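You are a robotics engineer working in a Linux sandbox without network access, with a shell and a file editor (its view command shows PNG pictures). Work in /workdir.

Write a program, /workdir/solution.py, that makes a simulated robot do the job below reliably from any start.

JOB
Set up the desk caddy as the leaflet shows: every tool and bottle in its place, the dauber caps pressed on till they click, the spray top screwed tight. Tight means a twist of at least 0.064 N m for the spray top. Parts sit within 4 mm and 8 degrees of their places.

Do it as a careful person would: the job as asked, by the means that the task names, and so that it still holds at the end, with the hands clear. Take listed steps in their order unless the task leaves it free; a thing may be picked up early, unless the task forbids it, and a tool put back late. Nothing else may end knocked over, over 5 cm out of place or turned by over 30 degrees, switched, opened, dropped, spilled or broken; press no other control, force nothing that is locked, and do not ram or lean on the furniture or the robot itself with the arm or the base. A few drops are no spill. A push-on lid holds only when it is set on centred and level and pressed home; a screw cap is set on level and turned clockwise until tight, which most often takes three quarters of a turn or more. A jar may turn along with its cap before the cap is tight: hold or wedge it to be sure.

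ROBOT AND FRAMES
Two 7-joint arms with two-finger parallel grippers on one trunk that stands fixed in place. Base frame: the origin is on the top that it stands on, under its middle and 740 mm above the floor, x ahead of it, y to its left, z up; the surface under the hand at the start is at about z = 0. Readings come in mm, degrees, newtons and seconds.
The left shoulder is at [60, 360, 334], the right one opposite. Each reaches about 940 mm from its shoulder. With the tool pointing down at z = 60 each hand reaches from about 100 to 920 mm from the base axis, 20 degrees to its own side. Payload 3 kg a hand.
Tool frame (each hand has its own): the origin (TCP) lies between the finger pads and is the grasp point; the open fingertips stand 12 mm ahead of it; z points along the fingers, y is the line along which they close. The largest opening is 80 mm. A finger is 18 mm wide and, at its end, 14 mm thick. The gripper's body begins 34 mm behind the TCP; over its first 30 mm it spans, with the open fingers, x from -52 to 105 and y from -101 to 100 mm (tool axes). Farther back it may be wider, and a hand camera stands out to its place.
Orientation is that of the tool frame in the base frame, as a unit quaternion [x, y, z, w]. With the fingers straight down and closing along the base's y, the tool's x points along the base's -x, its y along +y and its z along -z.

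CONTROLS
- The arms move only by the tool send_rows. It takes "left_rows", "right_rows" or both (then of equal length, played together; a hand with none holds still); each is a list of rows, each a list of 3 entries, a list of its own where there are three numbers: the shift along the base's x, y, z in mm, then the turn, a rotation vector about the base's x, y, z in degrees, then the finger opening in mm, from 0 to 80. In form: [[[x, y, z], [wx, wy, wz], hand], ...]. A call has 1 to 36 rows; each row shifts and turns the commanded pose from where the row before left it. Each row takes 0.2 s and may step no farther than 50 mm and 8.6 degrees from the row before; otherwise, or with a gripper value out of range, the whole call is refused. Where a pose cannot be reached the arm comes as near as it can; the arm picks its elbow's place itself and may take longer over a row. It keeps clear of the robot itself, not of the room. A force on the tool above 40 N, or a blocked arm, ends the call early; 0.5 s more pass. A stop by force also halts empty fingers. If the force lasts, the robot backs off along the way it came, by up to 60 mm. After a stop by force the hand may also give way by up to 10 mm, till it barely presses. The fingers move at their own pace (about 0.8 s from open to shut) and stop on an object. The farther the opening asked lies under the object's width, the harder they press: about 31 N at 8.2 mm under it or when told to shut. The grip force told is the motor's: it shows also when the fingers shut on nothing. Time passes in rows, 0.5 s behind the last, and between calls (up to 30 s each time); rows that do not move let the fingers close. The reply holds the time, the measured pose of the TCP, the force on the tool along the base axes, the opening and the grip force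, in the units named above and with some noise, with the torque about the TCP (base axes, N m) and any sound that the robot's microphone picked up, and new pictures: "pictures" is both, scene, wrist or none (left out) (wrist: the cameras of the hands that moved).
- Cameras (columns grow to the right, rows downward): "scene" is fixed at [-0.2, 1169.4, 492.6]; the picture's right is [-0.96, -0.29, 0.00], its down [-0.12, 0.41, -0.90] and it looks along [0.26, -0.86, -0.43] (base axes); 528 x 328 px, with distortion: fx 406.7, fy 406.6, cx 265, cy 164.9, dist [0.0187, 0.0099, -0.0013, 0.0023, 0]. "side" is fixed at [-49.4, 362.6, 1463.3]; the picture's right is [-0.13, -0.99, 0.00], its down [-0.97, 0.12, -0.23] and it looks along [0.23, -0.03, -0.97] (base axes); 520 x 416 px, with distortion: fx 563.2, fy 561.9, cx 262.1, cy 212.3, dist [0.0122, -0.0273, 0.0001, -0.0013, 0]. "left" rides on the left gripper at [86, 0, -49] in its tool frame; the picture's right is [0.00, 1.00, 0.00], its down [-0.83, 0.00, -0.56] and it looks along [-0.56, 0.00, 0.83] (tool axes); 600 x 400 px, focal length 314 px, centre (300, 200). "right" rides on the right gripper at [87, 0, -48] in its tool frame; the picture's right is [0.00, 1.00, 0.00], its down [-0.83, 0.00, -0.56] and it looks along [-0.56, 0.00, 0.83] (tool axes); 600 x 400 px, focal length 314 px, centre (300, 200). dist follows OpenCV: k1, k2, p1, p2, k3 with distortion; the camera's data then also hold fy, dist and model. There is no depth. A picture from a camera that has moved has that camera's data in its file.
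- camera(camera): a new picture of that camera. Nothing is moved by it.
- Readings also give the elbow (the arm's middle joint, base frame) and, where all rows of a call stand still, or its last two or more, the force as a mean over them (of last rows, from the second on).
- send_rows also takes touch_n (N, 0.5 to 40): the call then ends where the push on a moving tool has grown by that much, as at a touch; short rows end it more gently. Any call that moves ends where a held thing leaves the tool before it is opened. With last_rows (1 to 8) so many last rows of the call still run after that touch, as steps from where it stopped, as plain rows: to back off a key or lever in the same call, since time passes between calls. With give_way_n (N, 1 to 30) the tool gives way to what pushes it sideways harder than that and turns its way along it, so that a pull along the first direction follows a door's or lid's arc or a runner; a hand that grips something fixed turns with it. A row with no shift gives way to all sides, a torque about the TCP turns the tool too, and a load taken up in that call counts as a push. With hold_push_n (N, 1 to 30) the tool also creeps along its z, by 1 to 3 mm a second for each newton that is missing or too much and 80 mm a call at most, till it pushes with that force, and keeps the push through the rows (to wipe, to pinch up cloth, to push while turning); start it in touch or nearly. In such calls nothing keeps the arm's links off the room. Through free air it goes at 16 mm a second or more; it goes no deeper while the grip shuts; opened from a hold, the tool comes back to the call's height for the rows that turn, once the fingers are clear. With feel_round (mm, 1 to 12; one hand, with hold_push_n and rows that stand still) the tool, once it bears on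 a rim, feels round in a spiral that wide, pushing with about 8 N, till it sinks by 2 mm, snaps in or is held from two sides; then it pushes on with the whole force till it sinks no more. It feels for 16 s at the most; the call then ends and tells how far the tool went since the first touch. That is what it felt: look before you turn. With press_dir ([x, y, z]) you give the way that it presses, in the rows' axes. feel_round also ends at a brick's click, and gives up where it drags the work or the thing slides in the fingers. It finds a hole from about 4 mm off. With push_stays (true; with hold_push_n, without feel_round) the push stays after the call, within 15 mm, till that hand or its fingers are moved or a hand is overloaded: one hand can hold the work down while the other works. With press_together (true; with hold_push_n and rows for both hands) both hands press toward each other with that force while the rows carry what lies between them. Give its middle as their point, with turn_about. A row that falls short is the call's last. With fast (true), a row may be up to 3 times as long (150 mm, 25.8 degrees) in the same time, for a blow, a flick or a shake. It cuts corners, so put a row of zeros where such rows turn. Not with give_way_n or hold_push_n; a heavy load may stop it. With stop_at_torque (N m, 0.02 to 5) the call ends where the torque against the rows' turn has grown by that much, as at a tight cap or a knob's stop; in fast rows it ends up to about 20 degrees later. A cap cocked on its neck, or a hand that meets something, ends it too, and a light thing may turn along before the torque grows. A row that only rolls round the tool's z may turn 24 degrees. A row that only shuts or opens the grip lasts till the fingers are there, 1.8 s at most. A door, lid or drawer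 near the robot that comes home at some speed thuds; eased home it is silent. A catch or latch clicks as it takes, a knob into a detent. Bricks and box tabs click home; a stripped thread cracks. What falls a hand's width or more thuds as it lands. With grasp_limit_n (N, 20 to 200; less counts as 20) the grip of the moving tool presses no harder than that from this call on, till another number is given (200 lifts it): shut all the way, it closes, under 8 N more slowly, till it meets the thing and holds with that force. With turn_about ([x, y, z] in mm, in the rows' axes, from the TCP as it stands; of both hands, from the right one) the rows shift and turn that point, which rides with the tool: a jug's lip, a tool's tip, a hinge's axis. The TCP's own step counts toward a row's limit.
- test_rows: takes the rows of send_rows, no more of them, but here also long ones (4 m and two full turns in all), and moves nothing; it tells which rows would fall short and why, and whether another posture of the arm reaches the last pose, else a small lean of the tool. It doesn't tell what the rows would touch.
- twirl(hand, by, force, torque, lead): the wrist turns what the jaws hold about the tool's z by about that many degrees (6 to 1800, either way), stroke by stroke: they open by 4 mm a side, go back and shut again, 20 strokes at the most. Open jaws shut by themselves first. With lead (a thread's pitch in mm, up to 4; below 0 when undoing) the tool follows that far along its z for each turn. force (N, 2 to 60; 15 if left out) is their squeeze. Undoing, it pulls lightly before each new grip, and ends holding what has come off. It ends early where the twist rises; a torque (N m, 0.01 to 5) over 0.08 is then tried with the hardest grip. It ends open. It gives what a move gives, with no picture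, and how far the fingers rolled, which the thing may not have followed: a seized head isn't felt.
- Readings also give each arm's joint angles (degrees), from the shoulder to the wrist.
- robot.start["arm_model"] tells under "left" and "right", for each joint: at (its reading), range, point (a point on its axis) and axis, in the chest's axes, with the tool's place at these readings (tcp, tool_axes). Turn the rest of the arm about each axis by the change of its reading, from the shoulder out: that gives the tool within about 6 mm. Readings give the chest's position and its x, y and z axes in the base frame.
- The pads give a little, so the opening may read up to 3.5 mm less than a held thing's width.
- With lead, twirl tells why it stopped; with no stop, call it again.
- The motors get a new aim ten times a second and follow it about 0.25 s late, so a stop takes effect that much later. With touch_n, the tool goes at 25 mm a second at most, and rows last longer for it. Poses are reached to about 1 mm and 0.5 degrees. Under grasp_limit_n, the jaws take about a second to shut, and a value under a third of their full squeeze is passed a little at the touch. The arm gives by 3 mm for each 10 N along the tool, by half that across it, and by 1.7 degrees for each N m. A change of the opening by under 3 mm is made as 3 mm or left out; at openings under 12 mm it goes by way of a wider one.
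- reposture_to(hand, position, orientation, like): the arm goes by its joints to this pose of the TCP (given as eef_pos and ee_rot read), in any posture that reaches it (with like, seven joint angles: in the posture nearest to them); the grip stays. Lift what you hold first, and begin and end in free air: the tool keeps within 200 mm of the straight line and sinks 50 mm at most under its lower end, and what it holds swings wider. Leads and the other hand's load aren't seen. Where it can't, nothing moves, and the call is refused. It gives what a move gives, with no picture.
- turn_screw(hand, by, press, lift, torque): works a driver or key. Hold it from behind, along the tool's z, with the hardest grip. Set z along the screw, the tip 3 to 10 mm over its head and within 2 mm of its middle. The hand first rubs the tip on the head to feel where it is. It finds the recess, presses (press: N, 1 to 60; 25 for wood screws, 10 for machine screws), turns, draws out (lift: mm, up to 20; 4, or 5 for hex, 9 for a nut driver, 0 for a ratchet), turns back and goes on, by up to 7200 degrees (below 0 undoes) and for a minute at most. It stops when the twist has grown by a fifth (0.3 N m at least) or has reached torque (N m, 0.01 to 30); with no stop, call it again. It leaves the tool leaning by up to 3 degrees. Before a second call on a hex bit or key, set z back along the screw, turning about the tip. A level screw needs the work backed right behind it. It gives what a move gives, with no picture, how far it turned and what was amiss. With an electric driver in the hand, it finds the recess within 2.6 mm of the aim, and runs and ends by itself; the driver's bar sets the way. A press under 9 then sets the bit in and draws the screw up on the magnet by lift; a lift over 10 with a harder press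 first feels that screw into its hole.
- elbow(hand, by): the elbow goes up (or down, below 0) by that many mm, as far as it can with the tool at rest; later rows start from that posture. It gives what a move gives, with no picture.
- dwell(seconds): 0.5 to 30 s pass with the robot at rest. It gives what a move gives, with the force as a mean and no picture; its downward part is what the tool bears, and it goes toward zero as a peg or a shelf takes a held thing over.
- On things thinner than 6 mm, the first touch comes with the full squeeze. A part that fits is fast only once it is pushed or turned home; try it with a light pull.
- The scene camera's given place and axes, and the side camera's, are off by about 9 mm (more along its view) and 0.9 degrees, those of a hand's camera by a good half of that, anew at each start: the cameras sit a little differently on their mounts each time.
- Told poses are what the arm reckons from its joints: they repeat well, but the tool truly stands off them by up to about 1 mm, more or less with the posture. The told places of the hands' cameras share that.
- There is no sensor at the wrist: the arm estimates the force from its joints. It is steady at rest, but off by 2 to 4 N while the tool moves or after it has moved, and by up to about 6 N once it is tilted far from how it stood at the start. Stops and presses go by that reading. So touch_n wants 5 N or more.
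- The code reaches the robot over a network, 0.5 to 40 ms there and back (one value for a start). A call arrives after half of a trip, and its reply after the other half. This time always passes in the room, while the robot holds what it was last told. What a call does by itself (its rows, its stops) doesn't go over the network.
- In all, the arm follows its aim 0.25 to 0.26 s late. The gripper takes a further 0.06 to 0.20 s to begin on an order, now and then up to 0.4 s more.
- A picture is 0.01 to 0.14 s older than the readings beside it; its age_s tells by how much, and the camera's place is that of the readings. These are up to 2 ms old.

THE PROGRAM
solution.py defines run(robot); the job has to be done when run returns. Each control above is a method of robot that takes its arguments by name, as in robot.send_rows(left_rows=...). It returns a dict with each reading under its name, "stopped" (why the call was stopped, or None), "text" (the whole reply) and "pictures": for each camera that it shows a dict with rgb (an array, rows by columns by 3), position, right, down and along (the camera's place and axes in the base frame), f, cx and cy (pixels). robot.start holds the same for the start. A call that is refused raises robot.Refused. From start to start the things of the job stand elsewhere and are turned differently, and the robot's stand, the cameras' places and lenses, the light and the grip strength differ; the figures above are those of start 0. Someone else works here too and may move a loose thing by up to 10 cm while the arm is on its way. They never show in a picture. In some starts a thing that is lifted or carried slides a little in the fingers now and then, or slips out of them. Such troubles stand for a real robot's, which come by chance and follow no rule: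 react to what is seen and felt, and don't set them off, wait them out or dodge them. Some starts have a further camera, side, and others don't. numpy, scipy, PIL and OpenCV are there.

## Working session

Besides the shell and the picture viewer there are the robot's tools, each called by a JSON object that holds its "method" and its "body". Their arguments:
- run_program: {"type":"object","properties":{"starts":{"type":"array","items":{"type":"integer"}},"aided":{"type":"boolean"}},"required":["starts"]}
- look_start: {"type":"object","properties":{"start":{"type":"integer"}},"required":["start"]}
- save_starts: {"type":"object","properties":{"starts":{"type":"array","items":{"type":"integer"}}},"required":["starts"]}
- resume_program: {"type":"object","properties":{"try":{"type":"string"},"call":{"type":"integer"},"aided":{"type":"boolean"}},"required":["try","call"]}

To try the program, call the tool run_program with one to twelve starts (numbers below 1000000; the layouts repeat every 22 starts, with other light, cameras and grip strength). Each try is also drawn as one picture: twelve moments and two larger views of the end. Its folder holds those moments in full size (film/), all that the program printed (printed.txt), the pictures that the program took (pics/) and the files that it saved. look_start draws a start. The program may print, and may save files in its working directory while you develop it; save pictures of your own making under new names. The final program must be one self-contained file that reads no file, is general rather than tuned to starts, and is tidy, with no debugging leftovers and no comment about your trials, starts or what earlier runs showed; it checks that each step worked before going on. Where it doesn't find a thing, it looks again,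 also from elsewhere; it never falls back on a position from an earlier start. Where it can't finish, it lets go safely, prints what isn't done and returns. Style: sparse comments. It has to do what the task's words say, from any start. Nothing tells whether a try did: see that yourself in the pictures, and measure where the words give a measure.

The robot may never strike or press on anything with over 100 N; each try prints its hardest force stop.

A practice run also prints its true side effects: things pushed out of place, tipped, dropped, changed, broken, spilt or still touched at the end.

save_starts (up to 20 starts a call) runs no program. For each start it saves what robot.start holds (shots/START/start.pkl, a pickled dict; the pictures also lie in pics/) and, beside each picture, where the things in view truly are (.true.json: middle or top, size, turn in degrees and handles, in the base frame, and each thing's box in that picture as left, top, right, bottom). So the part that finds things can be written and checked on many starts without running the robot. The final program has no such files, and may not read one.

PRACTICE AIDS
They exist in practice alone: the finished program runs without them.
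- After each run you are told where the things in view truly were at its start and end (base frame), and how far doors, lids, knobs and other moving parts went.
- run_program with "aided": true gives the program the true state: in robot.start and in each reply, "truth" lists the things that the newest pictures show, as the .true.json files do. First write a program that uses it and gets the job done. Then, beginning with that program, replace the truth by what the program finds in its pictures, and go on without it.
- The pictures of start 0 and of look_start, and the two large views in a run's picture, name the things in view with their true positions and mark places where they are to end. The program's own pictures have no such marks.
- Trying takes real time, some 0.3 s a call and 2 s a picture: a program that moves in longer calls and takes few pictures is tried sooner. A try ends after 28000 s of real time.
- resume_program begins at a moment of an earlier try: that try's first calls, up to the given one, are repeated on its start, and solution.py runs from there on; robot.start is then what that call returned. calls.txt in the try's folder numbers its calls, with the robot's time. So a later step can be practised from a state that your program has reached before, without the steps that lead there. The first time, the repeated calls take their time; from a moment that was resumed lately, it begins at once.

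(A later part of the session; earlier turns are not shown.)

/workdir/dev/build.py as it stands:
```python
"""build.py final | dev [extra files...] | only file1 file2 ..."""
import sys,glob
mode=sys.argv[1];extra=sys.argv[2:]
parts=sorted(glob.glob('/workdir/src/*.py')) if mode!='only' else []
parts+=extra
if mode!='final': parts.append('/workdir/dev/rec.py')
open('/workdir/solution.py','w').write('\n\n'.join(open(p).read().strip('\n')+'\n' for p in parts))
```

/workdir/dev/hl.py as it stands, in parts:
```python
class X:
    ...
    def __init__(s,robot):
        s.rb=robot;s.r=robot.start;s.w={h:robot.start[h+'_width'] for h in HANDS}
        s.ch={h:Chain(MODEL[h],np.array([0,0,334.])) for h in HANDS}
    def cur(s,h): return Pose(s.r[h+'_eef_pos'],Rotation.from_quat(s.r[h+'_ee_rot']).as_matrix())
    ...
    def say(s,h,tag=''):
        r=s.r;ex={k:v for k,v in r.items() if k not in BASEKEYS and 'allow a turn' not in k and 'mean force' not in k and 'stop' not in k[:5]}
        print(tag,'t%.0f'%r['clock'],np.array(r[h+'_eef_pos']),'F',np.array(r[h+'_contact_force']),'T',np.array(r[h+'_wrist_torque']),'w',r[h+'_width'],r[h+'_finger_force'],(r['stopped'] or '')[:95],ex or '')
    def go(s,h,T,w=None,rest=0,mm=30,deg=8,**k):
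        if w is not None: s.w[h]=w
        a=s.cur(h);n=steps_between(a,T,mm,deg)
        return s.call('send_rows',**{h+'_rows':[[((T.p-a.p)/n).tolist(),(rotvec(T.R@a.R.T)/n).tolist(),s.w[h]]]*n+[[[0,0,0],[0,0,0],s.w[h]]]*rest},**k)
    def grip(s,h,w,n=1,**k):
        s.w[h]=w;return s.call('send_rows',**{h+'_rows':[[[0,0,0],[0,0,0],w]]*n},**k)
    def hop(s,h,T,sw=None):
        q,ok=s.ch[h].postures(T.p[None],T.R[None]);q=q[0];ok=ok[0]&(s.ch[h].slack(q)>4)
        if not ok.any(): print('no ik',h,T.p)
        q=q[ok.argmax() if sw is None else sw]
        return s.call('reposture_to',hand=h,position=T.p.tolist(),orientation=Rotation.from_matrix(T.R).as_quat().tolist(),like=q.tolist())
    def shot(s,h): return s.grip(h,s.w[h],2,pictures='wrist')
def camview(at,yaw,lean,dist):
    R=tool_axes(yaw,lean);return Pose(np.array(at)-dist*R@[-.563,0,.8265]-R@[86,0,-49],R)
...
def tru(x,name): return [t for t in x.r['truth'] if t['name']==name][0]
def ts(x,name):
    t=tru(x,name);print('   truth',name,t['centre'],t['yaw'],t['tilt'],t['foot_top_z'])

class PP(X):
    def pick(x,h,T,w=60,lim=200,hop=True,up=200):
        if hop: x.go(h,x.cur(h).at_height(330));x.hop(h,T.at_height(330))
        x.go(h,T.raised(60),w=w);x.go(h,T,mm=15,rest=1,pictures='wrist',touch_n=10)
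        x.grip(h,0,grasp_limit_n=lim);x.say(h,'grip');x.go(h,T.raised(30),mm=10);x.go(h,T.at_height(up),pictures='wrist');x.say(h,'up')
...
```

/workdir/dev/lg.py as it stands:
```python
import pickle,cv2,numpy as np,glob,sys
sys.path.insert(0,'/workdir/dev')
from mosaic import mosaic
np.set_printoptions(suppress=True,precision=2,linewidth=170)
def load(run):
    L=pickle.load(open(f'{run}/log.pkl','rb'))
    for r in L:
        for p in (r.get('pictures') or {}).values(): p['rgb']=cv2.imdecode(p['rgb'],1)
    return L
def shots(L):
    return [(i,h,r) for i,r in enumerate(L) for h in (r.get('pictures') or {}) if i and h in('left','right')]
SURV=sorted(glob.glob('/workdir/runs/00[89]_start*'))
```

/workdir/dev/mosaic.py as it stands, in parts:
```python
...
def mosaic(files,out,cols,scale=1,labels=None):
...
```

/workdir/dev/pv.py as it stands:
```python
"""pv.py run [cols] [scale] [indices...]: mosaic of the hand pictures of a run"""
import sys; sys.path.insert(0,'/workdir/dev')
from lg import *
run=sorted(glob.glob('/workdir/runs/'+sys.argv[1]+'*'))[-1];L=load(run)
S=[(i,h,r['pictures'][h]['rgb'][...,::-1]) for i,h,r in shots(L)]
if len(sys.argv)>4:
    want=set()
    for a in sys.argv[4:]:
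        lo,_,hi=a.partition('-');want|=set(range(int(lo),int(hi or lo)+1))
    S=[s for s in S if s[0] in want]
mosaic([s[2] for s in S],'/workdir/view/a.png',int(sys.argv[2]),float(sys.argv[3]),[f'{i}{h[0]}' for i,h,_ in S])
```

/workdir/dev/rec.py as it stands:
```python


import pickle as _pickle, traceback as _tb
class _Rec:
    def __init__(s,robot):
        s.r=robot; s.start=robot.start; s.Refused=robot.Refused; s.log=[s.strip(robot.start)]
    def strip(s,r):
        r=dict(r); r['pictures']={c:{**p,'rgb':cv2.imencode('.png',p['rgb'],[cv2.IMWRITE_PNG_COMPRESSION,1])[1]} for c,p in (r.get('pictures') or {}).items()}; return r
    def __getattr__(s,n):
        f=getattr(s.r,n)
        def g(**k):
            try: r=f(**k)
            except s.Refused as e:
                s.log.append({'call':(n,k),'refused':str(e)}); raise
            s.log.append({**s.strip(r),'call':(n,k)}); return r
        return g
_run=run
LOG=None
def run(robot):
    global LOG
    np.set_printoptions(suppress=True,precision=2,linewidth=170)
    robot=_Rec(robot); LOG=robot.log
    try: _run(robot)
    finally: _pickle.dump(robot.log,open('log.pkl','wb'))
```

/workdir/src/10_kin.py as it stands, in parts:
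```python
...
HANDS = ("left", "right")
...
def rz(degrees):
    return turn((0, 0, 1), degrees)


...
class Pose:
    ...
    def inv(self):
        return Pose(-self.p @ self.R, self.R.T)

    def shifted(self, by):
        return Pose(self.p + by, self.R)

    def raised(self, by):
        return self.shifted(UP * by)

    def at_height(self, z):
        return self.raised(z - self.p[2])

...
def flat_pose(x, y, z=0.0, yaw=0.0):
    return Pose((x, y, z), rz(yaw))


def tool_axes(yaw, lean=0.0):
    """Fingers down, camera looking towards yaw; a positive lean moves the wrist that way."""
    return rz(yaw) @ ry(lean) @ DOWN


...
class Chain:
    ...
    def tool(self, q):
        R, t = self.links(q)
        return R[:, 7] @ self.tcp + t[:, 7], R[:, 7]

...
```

{"method": "run_program", "body": {"starts": [12,34,56,78,100,122,144,166], "aided": true}}

```text
start 12: the program ran to its end; ended at 298 s after 230 calls; force stops 0; side effects: none; picture: runs/024_start12/film.png
truly, at the start (base frame, mm): desk caddy middle [299.0, 87.0, 15.0], turned -89.0 degrees; spotted cup middle [433.0, 179.0, 39.0], turned -72.0 degrees; dome brush middle [559.0, -195.0, 28.0], turned 40.0 degrees; caddy divider middle [466.0, -48.0, 44.0], turned -109.0 degrees; pocket ruler middle [321.0, 372.0, 16.0], turned -165.0 degrees; paper creaser middle [403.0, 404.0, 17.0], turned -165.0 degrees; black dauber middle [460.0, -248.0, 39.0], turned -45.0 degrees; teal dauber middle [112.0, -99.0, 39.0], turned 107.0 degrees; pink dauber middle [205.0, -235.0, 39.0], turned 154.0 degrees; spritz bottle middle [381.0, -109.0, 40.0], turned -45.0 degrees; mini mister middle [318.0, -98.0, 41.0], turned 46.0 degrees; stamp scrubber middle [83.0, -38.0, 31.0],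 turned 33.0 degrees; mop brush middle [279.0, 354.0, 20.0], turned -165.0 degrees; glue pen middle [361.0, 397.0, 20.0], turned -165.0 degrees; detail brush middle [449.0, 408.0, 19.0], turned -165.0 degrees; dauber cap middle [122.0, -167.0, 10.0], turned 93.0 degrees
truly, at the end (base frame, mm): desk caddy middle [299.0, 87.0, 15.0], turned -89.0 degrees; spotted cup middle [433.0, 179.0, 39.0], turned -72.0 degrees; dome brush middle [320.0, -236.0, 26.0], turned -135.0 degrees; caddy divider middle [464.0, -48.0, 44.0], turned -109.0 degrees; pocket ruler middle [321.0, 372.0, 16.0], turned -165.0 degrees; paper creaser middle [403.0, 404.0, 17.0], turned -165.0 degrees; black dauber middle [459.0, -250.0, 39.0], turned -32.0 degrees; teal dauber middle [112.0, -99.0, 39.0], turned 107.0 degrees; pink dauber middle [205.0, -235.0, 39.0], turned 154.0 degrees; spritz bottle middle [378.0, -103.0, 40.0], turned -43.0 degrees; mini mister middle [317.0, -93.0, 41.0], turned 47.0 degrees; stamp scrubber middle [83.0, -38.0, 31.0], turned 33.0 degrees; mop brush middle [279.0, 354.0, 20.0], turned -165.0 degrees; glue pen middle [361.0, 397.0, 20.0], turned -165.0 degrees; detail brush middle [449.0, 408.0, 19.0], turned -165.0 degrees; dauber cap middle [122.0, -167.0, 10.0], turned 93.0 degrees
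dome brush moved [-58.  21.] t 10.0
pink d 0 k 0 t 62 dt 0.6 off [0. 0. 2.] tilt 0 w 0.0 
   lies [  0.   0. -19.] 0
spritz 0 k 0 t 73 dt 0.9 off [ -1.   0. -16.] tilt 1 w 31.6 
pink d 1 k 0 t 164 dt 0.7 off [-0.  0.  2.] tilt 0 w 0.0 
   lies [  0.   0. -19.] 0
dome b 2 k 1 t 222 dt 1.9 off [-128.   10.  -40.] tilt 103 w 11.9 
dome b 2 k 2 t 223 dt 2.8 off [-160.  -45.  -83.] tilt 72 w 0.0 
   lies [-180.  -63.  -12.] 72
black  2 k 9 t 242 dt 9.9 off [  -1.   -2. -119.] tilt 3 w 0.0 thud
   lies [  0.  -1. -19.] 0
   lies [  0.   0. -19.] 0
grip 297.7

start 34: the program ran to its end; ended at 318 s after 241 calls; force stops 0; side effects: none; picture: runs/024_start34/film.png
truly, at the start (base frame, mm): desk caddy middle [299.0, 87.0, 15.0], turned -89.0 degrees; spotted cup middle [433.0, 180.0, 39.0], turned -72.0 degrees; dome brush middle [559.0, -195.0, 28.0], turned 40.0 degrees; caddy divider middle [466.0, -48.0, 44.0], turned -109.0 degrees; pocket ruler middle [320.0, 372.0, 16.0], turned -165.0 degrees; paper creaser middle [403.0, 404.0, 17.0], turned -165.0 degrees; black dauber middle [460.0, -248.0, 39.0], turned -45.0 degrees; teal dauber middle [112.0, -99.0, 39.0], turned 107.0 degrees; pink dauber middle [205.0, -235.0, 39.0], turned 154.0 degrees; spritz bottle middle [381.0, -109.0, 40.0], turned -45.0 degrees; mini mister middle [318.0, -98.0, 41.0], turned 46.0 degrees; stamp scrubber middle [83.0, -38.0, 31.0], turned 33.0 degrees; mop brush middle [279.0, 354.0, 20.0], turned -165.0 degrees; glue pen middle [361.0, 397.0, 20.0], turned -165.0 degrees; detail brush middle [449.0, 408.0, 19.0], turned -165.0 degrees; dauber cap middle [122.0, -167.0, 10.0], turned 93.0 degrees
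truly, at the end (base frame, mm): desk caddy middle [299.0, 87.0, 15.0], turned -89.0 degrees; spotted cup middle [433.0, 180.0, 39.0], turned -72.0 degrees; dome brush middle [624.0, -195.0, 28.0], turned 65.0 degrees; caddy divider middle [466.0, -48.0, 44.0], turned -109.0 degrees; pocket ruler middle [320.0, 372.0, 16.0], turned -165.0 degrees; paper creaser middle [403.0, 404.0, 17.0], turned -165.0 degrees; black dauber middle [461.0, -248.0, 39.0], turned -46.0 degrees; teal dauber middle [112.0, -99.0, 39.0], turned 107.0 degrees; pink dauber middle [205.0, -235.0, 39.0], turned 154.0 degrees; spritz bottle middle [379.0, -109.0, 40.0], turned -45.0 degrees; mini mister middle [319.0, -98.0, 41.0], turned 46.0 degrees; stamp scrubber middle [83.0, -38.0, 31.0], turned 33.0 degrees; mop brush middle [279.0, 354.0, 20.0], turned -165.0 degrees; glue pen middle [361.0, 397.0, 20.0], turned -165.0 degrees; detail brush middle [449.0, 408.0, 19.0], turned -165.0 degrees; dauber cap middle [122.0, -167.0, 10.0], turned 93.0 degrees
pink d 0 k 0 t 60 dt 0.7 off [1. 0. 2.] tilt 0 w 0.0 
   lies [  0.   0. -19.] 0
dome brush moved [65.  0.] t 113.5
pink d 1 k 0 t 166 dt 0.7 off [ 0. -1.  2.] tilt 0 w 0.0 
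   lies [  0.   0. -19.] 0
pink d 2 k 0 t 271 dt 0.7 off [ 1. -1.  2.] tilt 0 w 0.0 
   lies [  0.   0. -19.] 0
grip 317.7

start 56: the program ran to its end; ended at 280 s after 215 calls; force stops 0; side effects: none; picture: runs/024_start56/film.png
truly, at the start (base frame, mm): desk caddy middle [299.0, 87.0, 15.0], turned -89.0 degrees; spotted cup middle [433.0, 180.0, 39.0], turned -72.0 degrees; dome brush middle [559.0, -195.0, 28.0], turned 40.0 degrees; caddy divider middle [466.0, -48.0, 44.0], turned -109.0 degrees; pocket ruler middle [320.0, 372.0, 16.0], turned -165.0 degrees; paper creaser middle [403.0, 404.0, 17.0], turned -165.0 degrees; black dauber middle [460.0, -248.0, 39.0], turned -45.0 degrees; teal dauber middle [112.0, -99.0, 39.0], turned 107.0 degrees; pink dauber middle [205.0, -235.0, 39.0], turned 154.0 degrees; spritz bottle middle [381.0, -109.0, 40.0], turned -45.0 degrees; mini mister middle [318.0, -98.0, 41.0], turned 46.0 degrees; stamp scrubber middle [83.0, -38.0, 31.0], turned 33.0 degrees; mop brush middle [279.0, 354.0, 20.0], turned -165.0 degrees; glue pen middle [361.0, 397.0, 20.0], turned -165.0 degrees; detail brush middle [449.0, 408.0, 19.0], turned -165.0 degrees; dauber cap middle [122.0, -167.0, 10.0], turned 93.0 degrees
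truly, at the end (base frame, mm): desk caddy middle [299.0, 87.0, 15.0], turned -89.0 degrees; spotted cup middle [433.0, 180.0, 39.0], turned -72.0 degrees; dome brush middle [605.0, -343.0, 26.0], turned 31.0 degrees; caddy divider middle [466.0, -48.0, 44.0], turned -109.0 degrees; pocket ruler middle [320.0, 372.0, 16.0], turned -165.0 degrees; paper creaser middle [403.0, 404.0, 17.0], turned -165.0 degrees; black dauber middle [460.0, -247.0, 39.0], turned -45.0 degrees; teal dauber middle [112.0, -99.0, 39.0], turned 107.0 degrees; pink dauber middle [205.0, -235.0, 39.0], turned 154.0 degrees; spritz bottle middle [380.0, -109.0, 40.0], turned -44.0 degrees; mini mister middle [317.0, -99.0, 41.0], turned 50.0 degrees; stamp scrubber middle [83.0, -38.0, 31.0], turned 33.0 degrees; mop brush middle [279.0, 354.0, 20.0], turned -165.0 degrees; glue pen middle [361.0, 397.0, 20.0], turned -165.0 degrees; detail brush middle [449.0, 408.0, 19.0], turned -165.0 degrees; dauber cap middle [122.0, -167.0, 10.0], turned 93.0 degrees
pink d 0 k 0 t 62 dt 0.7 off [1. 0. 3.] tilt 0 w 0.0 
   lies [  0.   0. -19.] 0
dome b 1 k 2 t 122 dt 2.7 off [ 11. -31. -63.] tilt 66 w 44.2 thud
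dome b 1 k 3 t 122 dt 3.1 off [  56. -130.  -80.] tilt 78 w 12.5 
dome b 1 k 4 t 123 dt 4.2 off [  65. -169. -123.] tilt 72 w 0.0 
   lies [  45. -148.  -12.] 72
   lies [  0.   0. -19.] 0
mini m 1 k 0 t 189 dt 0.7 off [  0.  -1. -17.] tilt 0 w 21.8 
pink d 2 k 0 t 233 dt 0.8 off [-0. -1.  2.] tilt 0 w 0.0 
   lies [  0.   0. -19.] 0
grip 280.0

start 78: the program ran to its end; ended at 323 s after 240 calls; force stops 0; side effects: none; picture: runs/024_start78/film.png
truly, at the start (base frame, mm): desk caddy middle [299.0, 87.0, 15.0], turned -89.0 degrees; spotted cup middle [433.0, 180.0, 39.0], turned -72.0 degrees; dome brush middle [559.0, -195.0, 28.0], turned 40.0 degrees; caddy divider middle [466.0, -48.0, 44.0], turned -109.0 degrees; pocket ruler middle [320.0, 372.0, 16.0], turned -165.0 degrees; paper creaser middle [403.0, 404.0, 17.0], turned -165.0 degrees; black dauber middle [460.0, -248.0, 39.0], turned -45.0 degrees; teal dauber middle [112.0, -99.0, 39.0], turned 107.0 degrees; pink dauber middle [205.0, -235.0, 39.0], turned 154.0 degrees; spritz bottle middle [381.0, -109.0, 40.0], turned -45.0 degrees; mini mister middle [318.0, -98.0, 41.0], turned 46.0 degrees; stamp scrubber middle [83.0, -38.0, 31.0], turned 33.0 degrees; mop brush middle [279.0, 354.0, 20.0], turned -165.0 degrees; glue pen middle [361.0, 397.0, 20.0], turned -165.0 degrees; detail brush middle [449.0, 408.0, 19.0], turned -165.0 degrees; dauber cap middle [122.0, -167.0, 10.0], turned 93.0 degrees
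truly, at the end (base frame, mm): desk caddy middle [299.0, 87.0, 15.0], turned -89.0 degrees; spotted cup middle [433.0, 180.0, 39.0], turned -72.0 degrees; dome brush middle [559.0, -196.0, 28.0], turned 40.0 degrees; caddy divider middle [466.0, -48.0, 44.0], turned -109.0 degrees; pocket ruler middle [320.0, 372.0, 16.0], turned -165.0 degrees; paper creaser middle [403.0, 404.0, 17.0], turned -165.0 degrees; black dauber middle [460.0, -249.0, 39.0], turned -44.0 degrees; teal dauber middle [112.0, -99.0, 39.0], turned 107.0 degrees; pink dauber middle [205.0, -235.0, 39.0], turned 154.0 degrees; spritz bottle middle [379.0, -108.0, 40.0], turned -46.0 degrees; mini mister middle [317.0, -100.0, 41.0], turned 46.0 degrees; stamp scrubber middle [83.0, -38.0, 31.0], turned 33.0 degrees; mop brush middle [279.0, 354.0, 20.0], turned -165.0 degrees; glue pen middle [361.0, 397.0, 20.0], turned -165.0 degrees; detail brush middle [449.0, 408.0, 19.0], turned -165.0 degrees; dauber cap middle [122.0, -167.0, 10.0], turned 93.0 degrees
pink d 0 k 0 t 62 dt 0.7 off [1. 0. 2.] tilt 0 w 0.0 
   lies [  0.   0. -19.] 0
pink d 1 k 0 t 169 dt 0.7 off [-0. -1.  2.] tilt 0 w 0.0 
   lies [  0.   0. -19.] 0
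pink d 2 k 0 t 275 dt 0.7 off [0. 0. 2.] tilt 0 w 0.0 
   lies [  0.   0. -19.] 0
grip 322.9

start 100: the program ran to its end; ended at 317 s after 240 calls; force stops 0; side effects: none; picture: runs/024_start100/film.png
truly, at the start (base frame, mm): desk caddy middle [299.0, 87.0, 15.0], turned -89.0 degrees; spotted cup middle [433.0, 179.0, 39.0], turned -72.0 degrees; dome brush middle [559.0, -195.0, 28.0], turned 40.0 degrees; caddy divider middle [466.0, -48.0, 44.0], turned -109.0 degrees; pocket ruler middle [321.0, 372.0, 16.0], turned -165.0 degrees; paper creaser middle [403.0, 404.0, 17.0], turned -165.0 degrees; black dauber middle [460.0, -248.0, 39.0], turned -45.0 degrees; teal dauber middle [112.0, -99.0, 39.0], turned 107.0 degrees; pink dauber middle [205.0, -235.0, 39.0], turned 154.0 degrees; spritz bottle middle [381.0, -109.0, 40.0], turned -45.0 degrees; mini mister middle [318.0, -98.0, 41.0], turned 46.0 degrees; stamp scrubber middle [83.0, -38.0, 31.0], turned 33.0 degrees; mop brush middle [279.0, 354.0, 20.0], turned -165.0 degrees; glue pen middle [361.0, 397.0, 20.0], turned -165.0 degrees; detail brush middle [449.0, 408.0, 19.0], turned -165.0 degrees; dauber cap middle [122.0, -167.0, 10.0], turned 93.0 degrees
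truly, at the end (base frame, mm): desk caddy middle [299.0, 87.0, 15.0], turned -89.0 degrees; spotted cup middle [433.0, 179.0, 39.0], turned -72.0 degrees; dome brush middle [560.0, -195.0, 28.0], turned 41.0 degrees; caddy divider middle [466.0, -48.0, 44.0], turned -109.0 degrees; pocket ruler middle [321.0, 372.0, 16.0], turned -165.0 degrees; paper creaser middle [403.0, 404.0, 17.0], turned -165.0 degrees; black dauber middle [460.0, -249.0, 39.0], turned -45.0 degrees; teal dauber middle [112.0, -99.0, 39.0], turned 107.0 degrees; pink dauber middle [205.0, -235.0, 39.0], turned 154.0 degrees; spritz bottle middle [382.0, -110.0, 40.0], turned -44.0 degrees; mini mister middle [317.0, -98.0, 41.0], turned 47.0 degrees; stamp scrubber middle [83.0, -38.0, 31.0], turned 33.0 degrees; mop brush middle [279.0, 354.0, 20.0], turned -165.0 degrees; glue pen middle [361.0, 397.0, 20.0], turned -165.0 degrees; detail brush middle [449.0, 408.0, 19.0], turned -165.0 degrees; dauber cap middle [122.0, -167.0, 10.0], turned 93.0 degrees
pink d 0 k 0 t 62 dt 0.7 off [-0. -1.  2.] tilt 0 w 0.0 
   lies [  0.   0. -19.] 0
pink d 1 k 0 t 166 dt 0.7 off [ 0. -1.  2.] tilt 0 w 0.0 
   lies [  0.   0. -19.] 0
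pink d 2 k 0 t 270 dt 0.7 off [0. 0. 2.] tilt 0 w 0.0 
   lies [  0.   0. -19.] 0
grip 316.8

start 122: the program ran to its end; ended at 314 s after 240 calls; force stops 0; side effects: none; picture: runs/024_start122/film.png
truly, at the start (base frame, mm): desk caddy middle [299.0, 87.0, 15.0], turned -89.0 degrees; spotted cup middle [433.0, 179.0, 39.0], turned -72.0 degrees; dome brush middle [559.0, -195.0, 28.0], turned 40.0 degrees; caddy divider middle [466.0, -48.0, 44.0], turned -109.0 degrees; pocket ruler middle [321.0, 372.0, 16.0], turned -165.0 degrees; paper creaser middle [403.0, 404.0, 17.0], turned -165.0 degrees; black dauber middle [460.0, -248.0, 39.0], turned -45.0 degrees; teal dauber middle [112.0, -99.0, 39.0], turned 107.0 degrees; pink dauber middle [205.0, -235.0, 39.0], turned 154.0 degrees; spritz bottle middle [381.0, -109.0, 40.0], turned -45.0 degrees; mini mister middle [318.0, -98.0, 41.0], turned 46.0 degrees; stamp scrubber middle [83.0, -38.0, 31.0], turned 33.0 degrees; mop brush middle [279.0, 354.0, 20.0], turned -165.0 degrees; glue pen middle [361.0, 397.0, 20.0], turned -165.0 degrees; detail brush middle [449.0, 408.0, 19.0], turned -165.0 degrees; dauber cap middle [122.0, -167.0, 10.0], turned 93.0 degrees
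truly, at the end (base frame, mm): desk caddy middle [299.0, 87.0, 15.0], turned -89.0 degrees; spotted cup middle [433.0, 179.0, 39.0], turned -72.0 degrees; dome brush middle [559.0, -192.0, 28.0], turned 40.0 degrees; caddy divider middle [466.0, -48.0, 44.0], turned -109.0 degrees; pocket ruler middle [321.0, 372.0, 16.0], turned -165.0 degrees; paper creaser middle [403.0, 404.0, 17.0], turned -165.0 degrees; black dauber middle [459.0, -247.0, 39.0], turned -45.0 degrees; teal dauber middle [112.0, -99.0, 39.0], turned 107.0 degrees; pink dauber middle [205.0, -235.0, 39.0], turned 154.0 degrees; spritz bottle middle [381.0, -108.0, 40.0], turned -45.0 degrees; mini mister middle [318.0, -97.0, 41.0], turned 47.0 degrees; stamp scrubber middle [83.0, -38.0, 31.0], turned 33.0 degrees; mop brush middle [279.0, 354.0, 20.0], turned -165.0 degrees; glue pen middle [361.0, 397.0, 20.0], turned -165.0 degrees; detail brush middle [449.0, 408.0, 19.0], turned -165.0 degrees; dauber cap middle [122.0, -167.0, 10.0], turned 93.0 degrees
pink d 0 k 0 t 60 dt 0.7 off [1. 0. 3.] tilt 0 w 0.0 
   lies [  0.   0. -19.] 0
   lies [  0.   0. -19.] 0
   lies [  0.   0. -19.] 0
grip 314.3

start 144: the program ran to its end; ended at 315 s after 240 calls; force stops 1, the hardest at 40 N; side effects: none; picture: runs/024_start144/film.png
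truly, at the start (base frame, mm): desk caddy middle [299.0, 87.0, 15.0], turned -89.0 degrees; spotted cup middle [433.0, 180.0, 39.0], turned -72.0 degrees; dome brush middle [559.0, -195.0, 28.0], turned 40.0 degrees; caddy divider middle [466.0, -48.0, 44.0], turned -109.0 degrees; pocket ruler middle [320.0, 372.0, 16.0], turned -165.0 degrees; paper creaser middle [403.0, 404.0, 17.0], turned -165.0 degrees; black dauber middle [460.0, -248.0, 39.0], turned -45.0 degrees; teal dauber middle [112.0, -99.0, 39.0], turned 107.0 degrees; pink dauber middle [205.0, -235.0, 39.0], turned 154.0 degrees; spritz bottle middle [381.0, -109.0, 40.0], turned -45.0 degrees; mini mister middle [318.0, -98.0, 41.0], turned 46.0 degrees; stamp scrubber middle [83.0, -38.0, 31.0], turned 33.0 degrees; mop brush middle [279.0, 354.0, 20.0], turned -165.0 degrees; glue pen middle [361.0, 397.0, 20.0], turned -165.0 degrees; detail brush middle [449.0, 408.0, 19.0], turned -165.0 degrees; dauber cap middle [122.0, -167.0, 10.0], turned 93.0 degrees
truly, at the end (base frame, mm): desk caddy middle [299.0, 87.0, 15.0], turned -89.0 degrees; spotted cup middle [433.0, 180.0, 39.0], turned -72.0 degrees; dome brush middle [558.0, -193.0, 28.0], turned 40.0 degrees; caddy divider middle [466.0, -48.0, 44.0], turned -109.0 degrees; pocket ruler middle [320.0, 372.0, 16.0], turned -165.0 degrees; paper creaser middle [403.0, 404.0, 17.0], turned -165.0 degrees; black dauber middle [459.0, -250.0, 39.0], turned -45.0 degrees; teal dauber middle [112.0, -99.0, 39.0], turned 107.0 degrees; pink dauber middle [205.0, -235.0, 39.0], turned 154.0 degrees; spritz bottle middle [380.0, -110.0, 40.0], turned -46.0 degrees; mini mister middle [316.0, -98.0, 41.0], turned 46.0 degrees; stamp scrubber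 middle [83.0, -38.0, 31.0], turned 33.0 degrees; mop brush middle [279.0, 354.0, 20.0], turned -165.0 degrees; glue pen middle [361.0, 397.0, 20.0], turned -165.0 degrees; detail brush middle [449.0, 408.0, 19.0], turned -165.0 degrees; dauber cap middle [122.0, -167.0, 10.0], turned 93.0 degrees
   lies [  0.   0. -19.] 0
   lies [  0.   0. -19.] 0
   lies [  0.   0. -19.] 0
grip 314.6

start 166: the program crashed; ended at 0 s after 1 calls; force stops 0; side effects: none; picture: runs/024_start166/film.png
truly, at the start (base frame, mm): desk caddy middle [299.0, 87.0, 15.0], turned -89.0 degrees; spotted cup middle [433.0, 180.0, 39.0], turned -72.0 degrees; dome brush middle [559.0, -195.0, 28.0], turned 40.0 degrees; caddy divider middle [466.0, -48.0, 44.0], turned -109.0 degrees; pocket ruler middle [320.0, 372.0, 16.0], turned -165.0 degrees; paper creaser middle [403.0, 404.0, 17.0], turned -165.0 degrees; black dauber middle [460.0, -248.0, 39.0], turned -45.0 degrees; teal dauber middle [112.0, -99.0, 39.0], turned 107.0 degrees; pink dauber middle [205.0, -235.0, 39.0], turned 154.0 degrees; spritz bottle middle [381.0, -109.0, 40.0], turned -45.0 degrees; mini mister middle [318.0, -98.0, 41.0], turned 46.0 degrees; stamp scrubber middle [83.0, -38.0, 31.0], turned 33.0 degrees; mop brush middle [279.0, 354.0, 20.0], turned -165.0 degrees; glue pen middle [361.0, 397.0, 20.0], turned -165.0 degrees; detail brush middle [449.0, 408.0, 19.0], turned -165.0 degrees; dauber cap middle [122.0, -167.0, 10.0], turned 93.0 degrees
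truly, at the end (base frame, mm): desk caddy middle [299.0, 87.0, 15.0], turned -89.0 degrees; spotted cup middle [433.0, 180.0, 39.0], turned -72.0 degrees; dome brush middle [559.0, -195.0, 28.0], turned 40.0 degrees; caddy divider middle [466.0, -48.0, 44.0], turned -109.0 degrees; pocket ruler middle [320.0, 372.0, 16.0], turned -165.0 degrees; paper creaser middle [403.0, 404.0, 17.0], turned -165.0 degrees; black dauber middle [460.0, -248.0, 39.0], turned -45.0 degrees; teal dauber middle [112.0, -99.0, 39.0], turned 107.0 degrees; pink dauber middle [205.0, -235.0, 39.0], turned 154.0 degrees; spritz bottle middle [381.0, -109.0, 40.0], turned -45.0 degrees; mini mister middle [318.0, -98.0, 41.0], turned 46.0 degrees; stamp scrubber middle [83.0, -38.0, 31.0], turned 33.0 degrees; mop brush middle [279.0, 354.0, 20.0], turned -165.0 degrees; glue pen middle [361.0, 397.0, 20.0], turned -165.0 degrees; detail brush middle [449.0, 408.0, 19.0], turned -165.0 degrees; dauber cap middle [122.0, -167.0, 10.0], turned 93.0 degrees
Traceback (most recent call last):
  File "solution.py", line 272, in run
    try: _run(robot)
         ~~~~^^^^^^^
  File "solution.py", line 225, in run
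    for k in HANDS: x.go(k,x.cur(k).at_height(360))
                    ~~~~^^^^^^^^^^^^^^^^^^^^^^^^^^^
  File "solution.py", line 196, in go
    return s.call('send_rows',**{h+'_rows':[[((T.p-a.p)/n).tolist(),(rotvec(T.R@a.R.T)/n).tolist(),s.w[h]]]*n+[[[0,0,0],[0,0,0],s.w[h]]]*rest},**k)
           ~~~~~~^^^^^^^^^^^^^^^^^^^^^^^^^^^^^^^^^^^^^^^^^^^^^^^^^^^^^^^^^^^^^^^^^^^^^^^^^^^^^^^^^^^^^^^^^^^^^^^^^^^^^^^^^^^^^^^^^^^^^^^^^^^^^^^^^^
  File "solution.py", line 187, in call
    r=getattr(s.rb,n)(**k)
  File "solution.py", line 261, in g
    try: r=f(**k)
           ~^^^^^
Refused: 80.1 is not a number from 0 to 80
```

```bash
cd /workdir
sed -i "s/s.w={h:robot.start\[h+'_width'\] for h in HANDS}/s.w={h:min(80,robot.start[h+'_width']) for h in HANDS}/" dev/hl.py
cat > dev/exp10.py <<'E'
def run(robot):
    x=PP(robot);h='left'
    for k in HANDS: x.go(k,x.cur(k).at_height(360))
    x.hop('right',Pose([200,-760,380],tool_axes(-70)))
    cad=flat_pose(299,87,0,-89.2)
    def sh(name): 
        t=tru(x,name);print('   in hand',name,x.cur(h).inv()(t['centre']),t['tilt'])
    x.pick(h,Pose([433,180,64],tool_axes(-72)),80);sh('spotted cup')
    T=Pose(cad([-90.8,35.7,70]),tool_axes(-89))
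    x.go(h,T.at_height(200));x.go(h,T.raised(32),rest=2,pictures='wrist');x.go(h,T.raised(-3),mm=5,touch_n=8);x.say(h,'put')
    if x.cur(h).p[2]>75: x.grip(h,0,10,hold_push_n=10,feel_round=4);x.say(h,'feel');x.go(h,T.raised(-3),mm=5,touch_n=8);x.say(h,'put')
    x.grip(h,70);x.go(h,T.at_height(200));ts(x,'spotted cup')
    c=tru(x,'spotted cup');cup=flat_pose(c['centre'][0],c['centre'][1],0,c['yaw'])
    for yaw,lean,d in ((-89,34,130),(-89,10,150),(-40,20,150)): x.go(h,camview(cup([0,0,84]),yaw,lean,d),w=80,rest=3,pictures='wrist')
    d=rz(-75)@[1,0,0]
    for name,Ln,s,lean,z,ang,app in (('glue pen',122,86,45,19.5,-60,-100),('mop brush',164,86,24,20,60,-160),('detail brush',145,86,35,19,180,-89)):
        t=tru(x,name);p=np.array(t['centre'])+d*(s-Ln/2);p[2]=z
        T=Pose(p,tool_axes(-75,lean));x.pick(h,T,30,up=230);sh(name)
        hole=cup(rz(ang)@[14.7,0,84]);T=Pose(hole+[0,0,s],tool_axes(app,lean-90))
        x.go(h,x.cur(h).at_height(330));x.hop(h,T.at_height(330));x.go(h,T.raised(6),rest=3,pictures='wrist');ts(x,name)
        x.go(h,T.raised(-64),mm=5,touch_n=6,pictures='wrist');x.say(h,'put')
        if x.cur(h).p[2]>T.p[2]-15:
            x.grip(h,0,10,hold_push_n=8,feel_round=4,press_dir=[0,0,-1]);x.say(h,'feel');x.go(h,x.cur(h).at_height(T.p[2]-64),mm=5,touch_n=6);x.say(h,'put')
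        x.grip(h,24);x.go(h,x.cur(h).shifted(-40*x.cur(h).R[:,2]),pictures='wrist');x.go(h,x.cur(h).at_height(330));ts(x,name)
    t=tru(x,'pocket ruler');p=np.array(t['centre'])+d*(-5);p[2]=16
    x.pick(h,Pose(p,tool_axes(-75,0)),40);sh('pocket ruler')
    A=Pose([400,40,260],tool_axes(-90,-45));x.go(h,x.cur(h).at_height(330));x.hop(h,A.at_height(330));x.go(h,A,rest=2,pictures='wrist')
    B=A@Pose([-65,0,0],np.array([[0,1,0],[0,0,1],[1,0,0]]).T@np.eye(3))
    B=Pose(A([-65,0,0]),np.c_[A.R@[0,1,0],A.R@[0,0,1],A.R@[1,0,0]])
    print('B',B.p,B.R)
    Bp=B.shifted(-120*B.R[:,2]);x.hop('right',Bp.shifted([0,-100,30]));x.go('right',Bp,w=30,rest=2,pictures='wrist')
    x.go('right',B,mm=15,rest=2,pictures='wrist',touch_n=8);x.say('right','at');x.grip('right',0);x.say('right','grip');x.say('left','left')
    x.grip('left',40);x.go('left',A.shifted(-80*A.R[:,2]));x.shot('right');h='right';sh('pocket ruler')
E
python dev/build.py only src/10_kin.py dev/hl.py dev/exp10.py
```

```text
(no output)
```

{"method": "run_program", "body": {"starts": [78], "aided": true}}

```text
start 78: the program ran to its end; ended at 169 s after 83 calls; force stops 0; side effects: none; picture: runs/025_start78/film.png
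truly, at the start (base frame, mm): desk caddy middle [299.0, 87.0, 15.0], turned -89.0 degrees; spotted cup middle [433.0, 180.0, 39.0], turned -72.0 degrees; dome brush middle [559.0, -195.0, 28.0], turned 40.0 degrees; caddy divider middle [466.0, -48.0, 44.0], turned -109.0 degrees; pocket ruler middle [320.0, 372.0, 16.0], turned -165.0 degrees; paper creaser middle [403.0, 404.0, 17.0], turned -165.0 degrees; black dauber middle [460.0, -248.0, 39.0], turned -45.0 degrees; teal dauber middle [112.0, -99.0, 39.0], turned 107.0 degrees; pink dauber middle [205.0, -235.0, 39.0], turned 154.0 degrees; spritz bottle middle [381.0, -109.0, 40.0], turned -45.0 degrees; mini mister middle [318.0, -98.0, 41.0], turned 46.0 degrees; stamp scrubber middle [83.0, -38.0, 31.0], turned 33.0 degrees; mop brush middle [279.0, 354.0, 20.0], turned -165.0 degrees; glue pen middle [361.0, 397.0, 20.0], turned -165.0 degrees; detail brush middle [449.0, 408.0, 19.0], turned -165.0 degrees; dauber cap middle [122.0, -167.0, 10.0], turned 93.0 degrees
truly, at the end (base frame, mm): desk caddy middle [299.0, 87.0, 15.0], turned -89.0 degrees; spotted cup middle [328.0, 201.0, 48.0], turned -101.0 degrees; dome brush middle [559.0, -195.0, 28.0], turned 40.0 degrees; caddy divider middle [466.0, -48.0, 44.0], turned -109.0 degrees; pocket ruler middle [321.0, 372.0, 16.0], turned -165.0 degrees; paper creaser middle [404.0, 404.0, 17.0], turned -165.0 degrees; black dauber middle [460.0, -248.0, 39.0], turned -45.0 degrees; teal dauber middle [112.0, -99.0, 39.0], turned 107.0 degrees; pink dauber middle [205.0, -235.0, 39.0], turned 154.0 degrees; spritz bottle middle [381.0, -109.0, 40.0], turned -45.0 degrees; mini mister middle [318.0, -98.0, 41.0], turned 46.0 degrees; stamp scrubber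 middle [83.0, -38.0, 31.0], turned 33.0 degrees; mop brush middle [280.0, 354.0, 20.0], turned -165.0 degrees; glue pen middle [303.0, 199.0, 75.0], turned -177.0 degrees; detail brush middle [425.0, 262.0, 5.0], turned -133.0 degrees; dauber cap middle [122.0, -167.0, 10.0], turned 93.0 degrees
 [0.1 0.3 5. ] T [ 0.21 -0.33  0.09] w 10.7 28.8 stopped in row 10 (left hand): it sank and bears again, or is held from two sides; the commande {'the left tool went since the first touch': [-4.8, 0.6, -12.7]}
put t78 [311.3 196.2 160.4] F [-0.2  0.9  4.6] T [ 0.14 -0.18  0.04] w 10.7 28.6 stopped in row 2 (left hand): the force on the tool changed by as much as was asked; the comman 
   truth glue pen [308.0, 199.0, 78.0] -178.0 37 [24.0, 131.0]
grip t88 [280.9 349.8 174.4] F [-1.6  0.7 -1.8] T [-0.03 -0.31 -0.12] w 0.0 22.6  
up t89 [280.4 349.8 230. ] F [ 0.3  0.2 -2.7] T [-0.04 -0.07 -0.12] w 0.0 22.9  
   in hand mop brush [-81.58  -0.44 193.55] 90
   truth mop brush [280.0, 354.0, 20.0] -165.0 90 [7.0, 34.0]
put t100 [343.2 191.  113.6] F [-0.4  3.1  8.3] T [-0.06 -0.6   0.16] w 0.0 22.7 stopped in row 14 (left hand): the force on the tool changed by as much as was asked; the comma 
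   truth mop brush [280.0, 354.0, 20.0] -165.0 90 [7.0, 34.0]
grip t115 [453.4 394.6  18.9] F [ 0.8  2.1 -1.7] T [-0.19 -0.02  0.03] w 9.2 28.9  
up t118 [454.2 395.2 229.7] F [ 0.3  1.  -2.4] T [-0.16  0.07 -0.05] w 9.2 28.9  
   in hand detail brush [11.76  0.48  7.89] 90
   truth detail brush [331.0, 215.0, 162.0] 158.0 0 [90.0, 235.0]
put t126 [331.8 215.6 168.5] F [0.9 1.7 3.3] T [ 0.01 -0.06  0.1 ] w 9.2 29.5 stopped in row 4 (left hand): the force on the tool changed by as much as was asked; the comman 
feel t133 [329.2 220.1 157.4] F [-0.3  0.6  3.5] T [0.18 0.04 0.26] w 9.2 29.1 stopped in row 10 (left hand): it sank and bears again, or is held from two sides; the commande {'the left tool went since the first touch': [-2.9, 4.4, -10.8]}
put t134 [329.5 220.1 156.9] F [-0.7 -0.1  2.8] T [ 0.03 -0.06  0.33] w 9.2 29.2 stopped in row 2 (left hand): the force on the tool changed by as much as was asked; the comman 
   truth detail brush [425.0, 262.0, 5.0] -133.0 90 [-2.0, 11.0]
grip t144 [319.7 376.3 193.8] F [ 0.9 -0.1  0.1] T [-0.06  0.16  0.03] w 0.0 21.7  
up t146 [319.6 377.1 200. ] F [ 0.3  0.1 -2.2] T [-0.1   0.06  0.05] w 0.0 22.2  
   in hand pocket ruler [ -5.8   -0.05 183.98] 90
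B [400.    -5.96 305.96] [[ 1.    0.   -0.  ]
 [ 0.   -0.71  0.71]
 [ 0.   -0.71 -0.71]]
at t164 [400.3  -5.9 305.9] F [ 0.1 -2.  -1.5] T [ 0.14  0.01 -0.06] w 30.4 0.0  
grip t166 [400.4  -5.9 305.9] F [ 0.  -1.7 -1.6] T [ 0.2  -0.03  0.  ] w 0.0 20.4  
left t166 [399.7  40.1 260.3] F [0.4 0.7 3.3] T [0.26 0.16 0.32] w 0.0 22.4  
   in hand pocket ruler [-76.8  -62.09 472.57] 90
```

```bash
cd /workdir && cut -c1-170 runs/025*/printed.txt | head -24; python dev/pv.py 025 6 .52
```

```text
grip t16 [433.  180.3  64.3] F [-0.2  0.6  0.4] T [-0.09 -0.04  0.09] w 55.0 29.2  
up t18 [432.4 180.8 199.5] F [-0.1  1.3 -3.5] T [-0.29 -0.12  0.01] w 55.0 29.3  
   in hand spotted cup [-0.57 -0.62 25.5 ] 0
put t22 [333.6 178.6  94.8] F [ 0.4 -0.9 -1.2] T [-0.01  0.04 -0.17] w 55.0 28.7 stopped in row 4 (left hand): the force on the tool changed by as much as was asked; the 
feel t40 [338.2 180.4  93.7] F [-3.9  0.8  4. ] T [-0.1  -0.21  0.04] w 54.7 28.5  {'the left tool went since the first touch': [4.5, 1.5, -0.9]}
put t40 [338.6 180.4  93.6] F [-1.1 -0.7 -2.5] T [ 0.   -0.14  0.  ] w 54.7 27.5 stopped in row 2 (left hand): the force on the tool changed by as much as was asked; the 
   truth spotted cup [330.0, 201.0, 48.0] -98.0 34 [-12.0, 108.0]
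grip t60 [367.1 372.3  20.5] F [-0.8  0.7 -0.8] T [-0.25 -0.34  0.13] w 10.9 28.6  
up t62 [367.4 373.  230.5] F [ 0.4  0.3 -3.5] T [ 0.05  0.01 -0.17] w 10.9 29.2  
   in hand glue pen [17.98  0.36 18.52] 90
   truth glue pen [315.0, 195.0, 151.0] 157.0 0 [90.0, 212.0]
put t70 [315.5 195.9 173.2] F [0.2 1.1 1.8] T [-0.04 -0.08  0.18] w 10.9 29.3 stopped in row 2 (left hand): the force on the tool changed by as much as was asked; the com
feel t77 [311.  196.1 160.4] F [0.1 0.3 5. ] T [ 0.21 -0.33  0.09] w 10.7 28.8 stopped in row 10 (left hand): it sank and bears again, or is held from two sides; the comm
put t78 [311.3 196.2 160.4] F [-0.2  0.9  4.6] T [ 0.14 -0.18  0.04] w 10.7 28.6 stopped in row 2 (left hand): the force on the tool changed by as much as was asked; the 
   truth glue pen [308.0, 199.0, 78.0] -178.0 37 [24.0, 131.0]
grip t88 [280.9 349.8 174.4] F [-1.6  0.7 -1.8] T [-0.03 -0.31 -0.12] w 0.0 22.6  
up t89 [280.4 349.8 230. ] F [ 0.3  0.2 -2.7] T [-0.04 -0.07 -0.12] w 0.0 22.9  
   in hand mop brush [-81.58  -0.44 193.55] 90
   truth mop brush [280.0, 354.0, 20.0] -165.0 90 [7.0, 34.0]
put t100 [343.2 191.  113.6] F [-0.4  3.1  8.3] T [-0.06 -0.6   0.16] w 0.0 22.7 stopped in row 14 (left hand): the force on the tool changed by as much as was asked; the
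   truth mop brush [280.0, 354.0, 20.0] -165.0 90 [7.0, 34.0]
grip t115 [453.4 394.6  18.9] F [ 0.8  2.1 -1.7] T [-0.19 -0.02  0.03] w 9.2 28.9  
up t118 [454.2 395.2 229.7] F [ 0.3  1.  -2.4] T [-0.16  0.07 -0.05] w 9.2 28.9  
   in hand detail brush [11.76  0.48  7.89] 90
```

View /workdir/view/a.png

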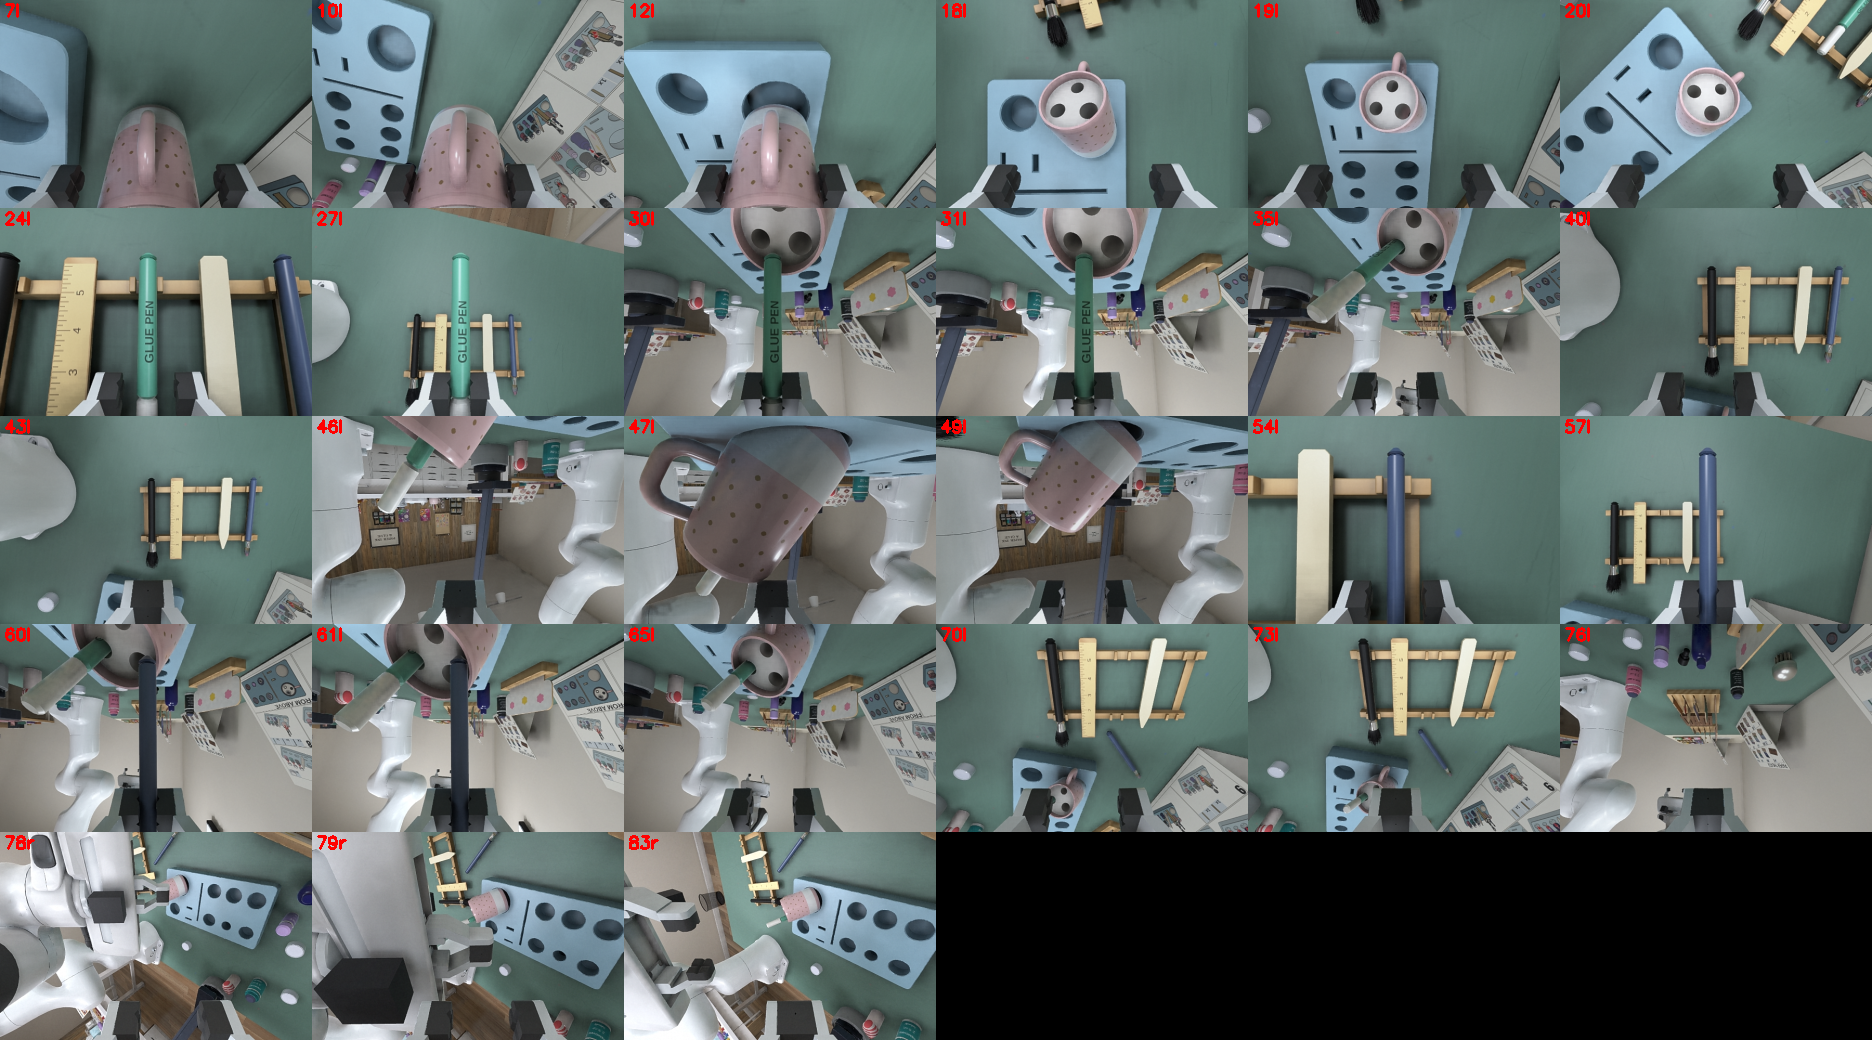

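```bash
cd /workdir
cat > /tmp/o.py <<'E'
import sys; sys.path.insert(0,'/workdir/dev')
from lg import *
L=load('runs/025_start78');print({k:v for k,v in L[12]['pictures']['left'].items() if k!='rgb'},L[12]['left_ee_rot'])
a=cv2.imread('runs/005_start0/pics/018_left.png')
b=L[12]['pictures']['left']['rgb'][...,::-1]
c=load('runs/014_start56')[12]['pictures']['right']['rgb'][...,::-1]
z=lambda im,x,y,w=160,h=130,s=4:cv2.resize(im[y:y+h,x:x+w],None,fx=s,fy=s,interpolation=cv2.INTER_CUBIC)
mosaic([z(a,255,205),z(a,185,60),z(b,230,120),z(c,260,40),z(c,440,30),z(a,320,45)],'view/a.png',3)
E
python /tmp/o.py
```

```text
{'position': array([330.5, 264. , 150.7]), 'right': array([1.  , 0.02, 0.  ]), 'down': array([ 0.02, -0.83,  0.56]), 'along': array([ 0.01, -0.56, -0.83]), 'f': 314.5, 'cx': 300.0, 'cy': 200.0, 'age_s': 0.045} [0.7, 0.715, 0.002, 0.002]
```

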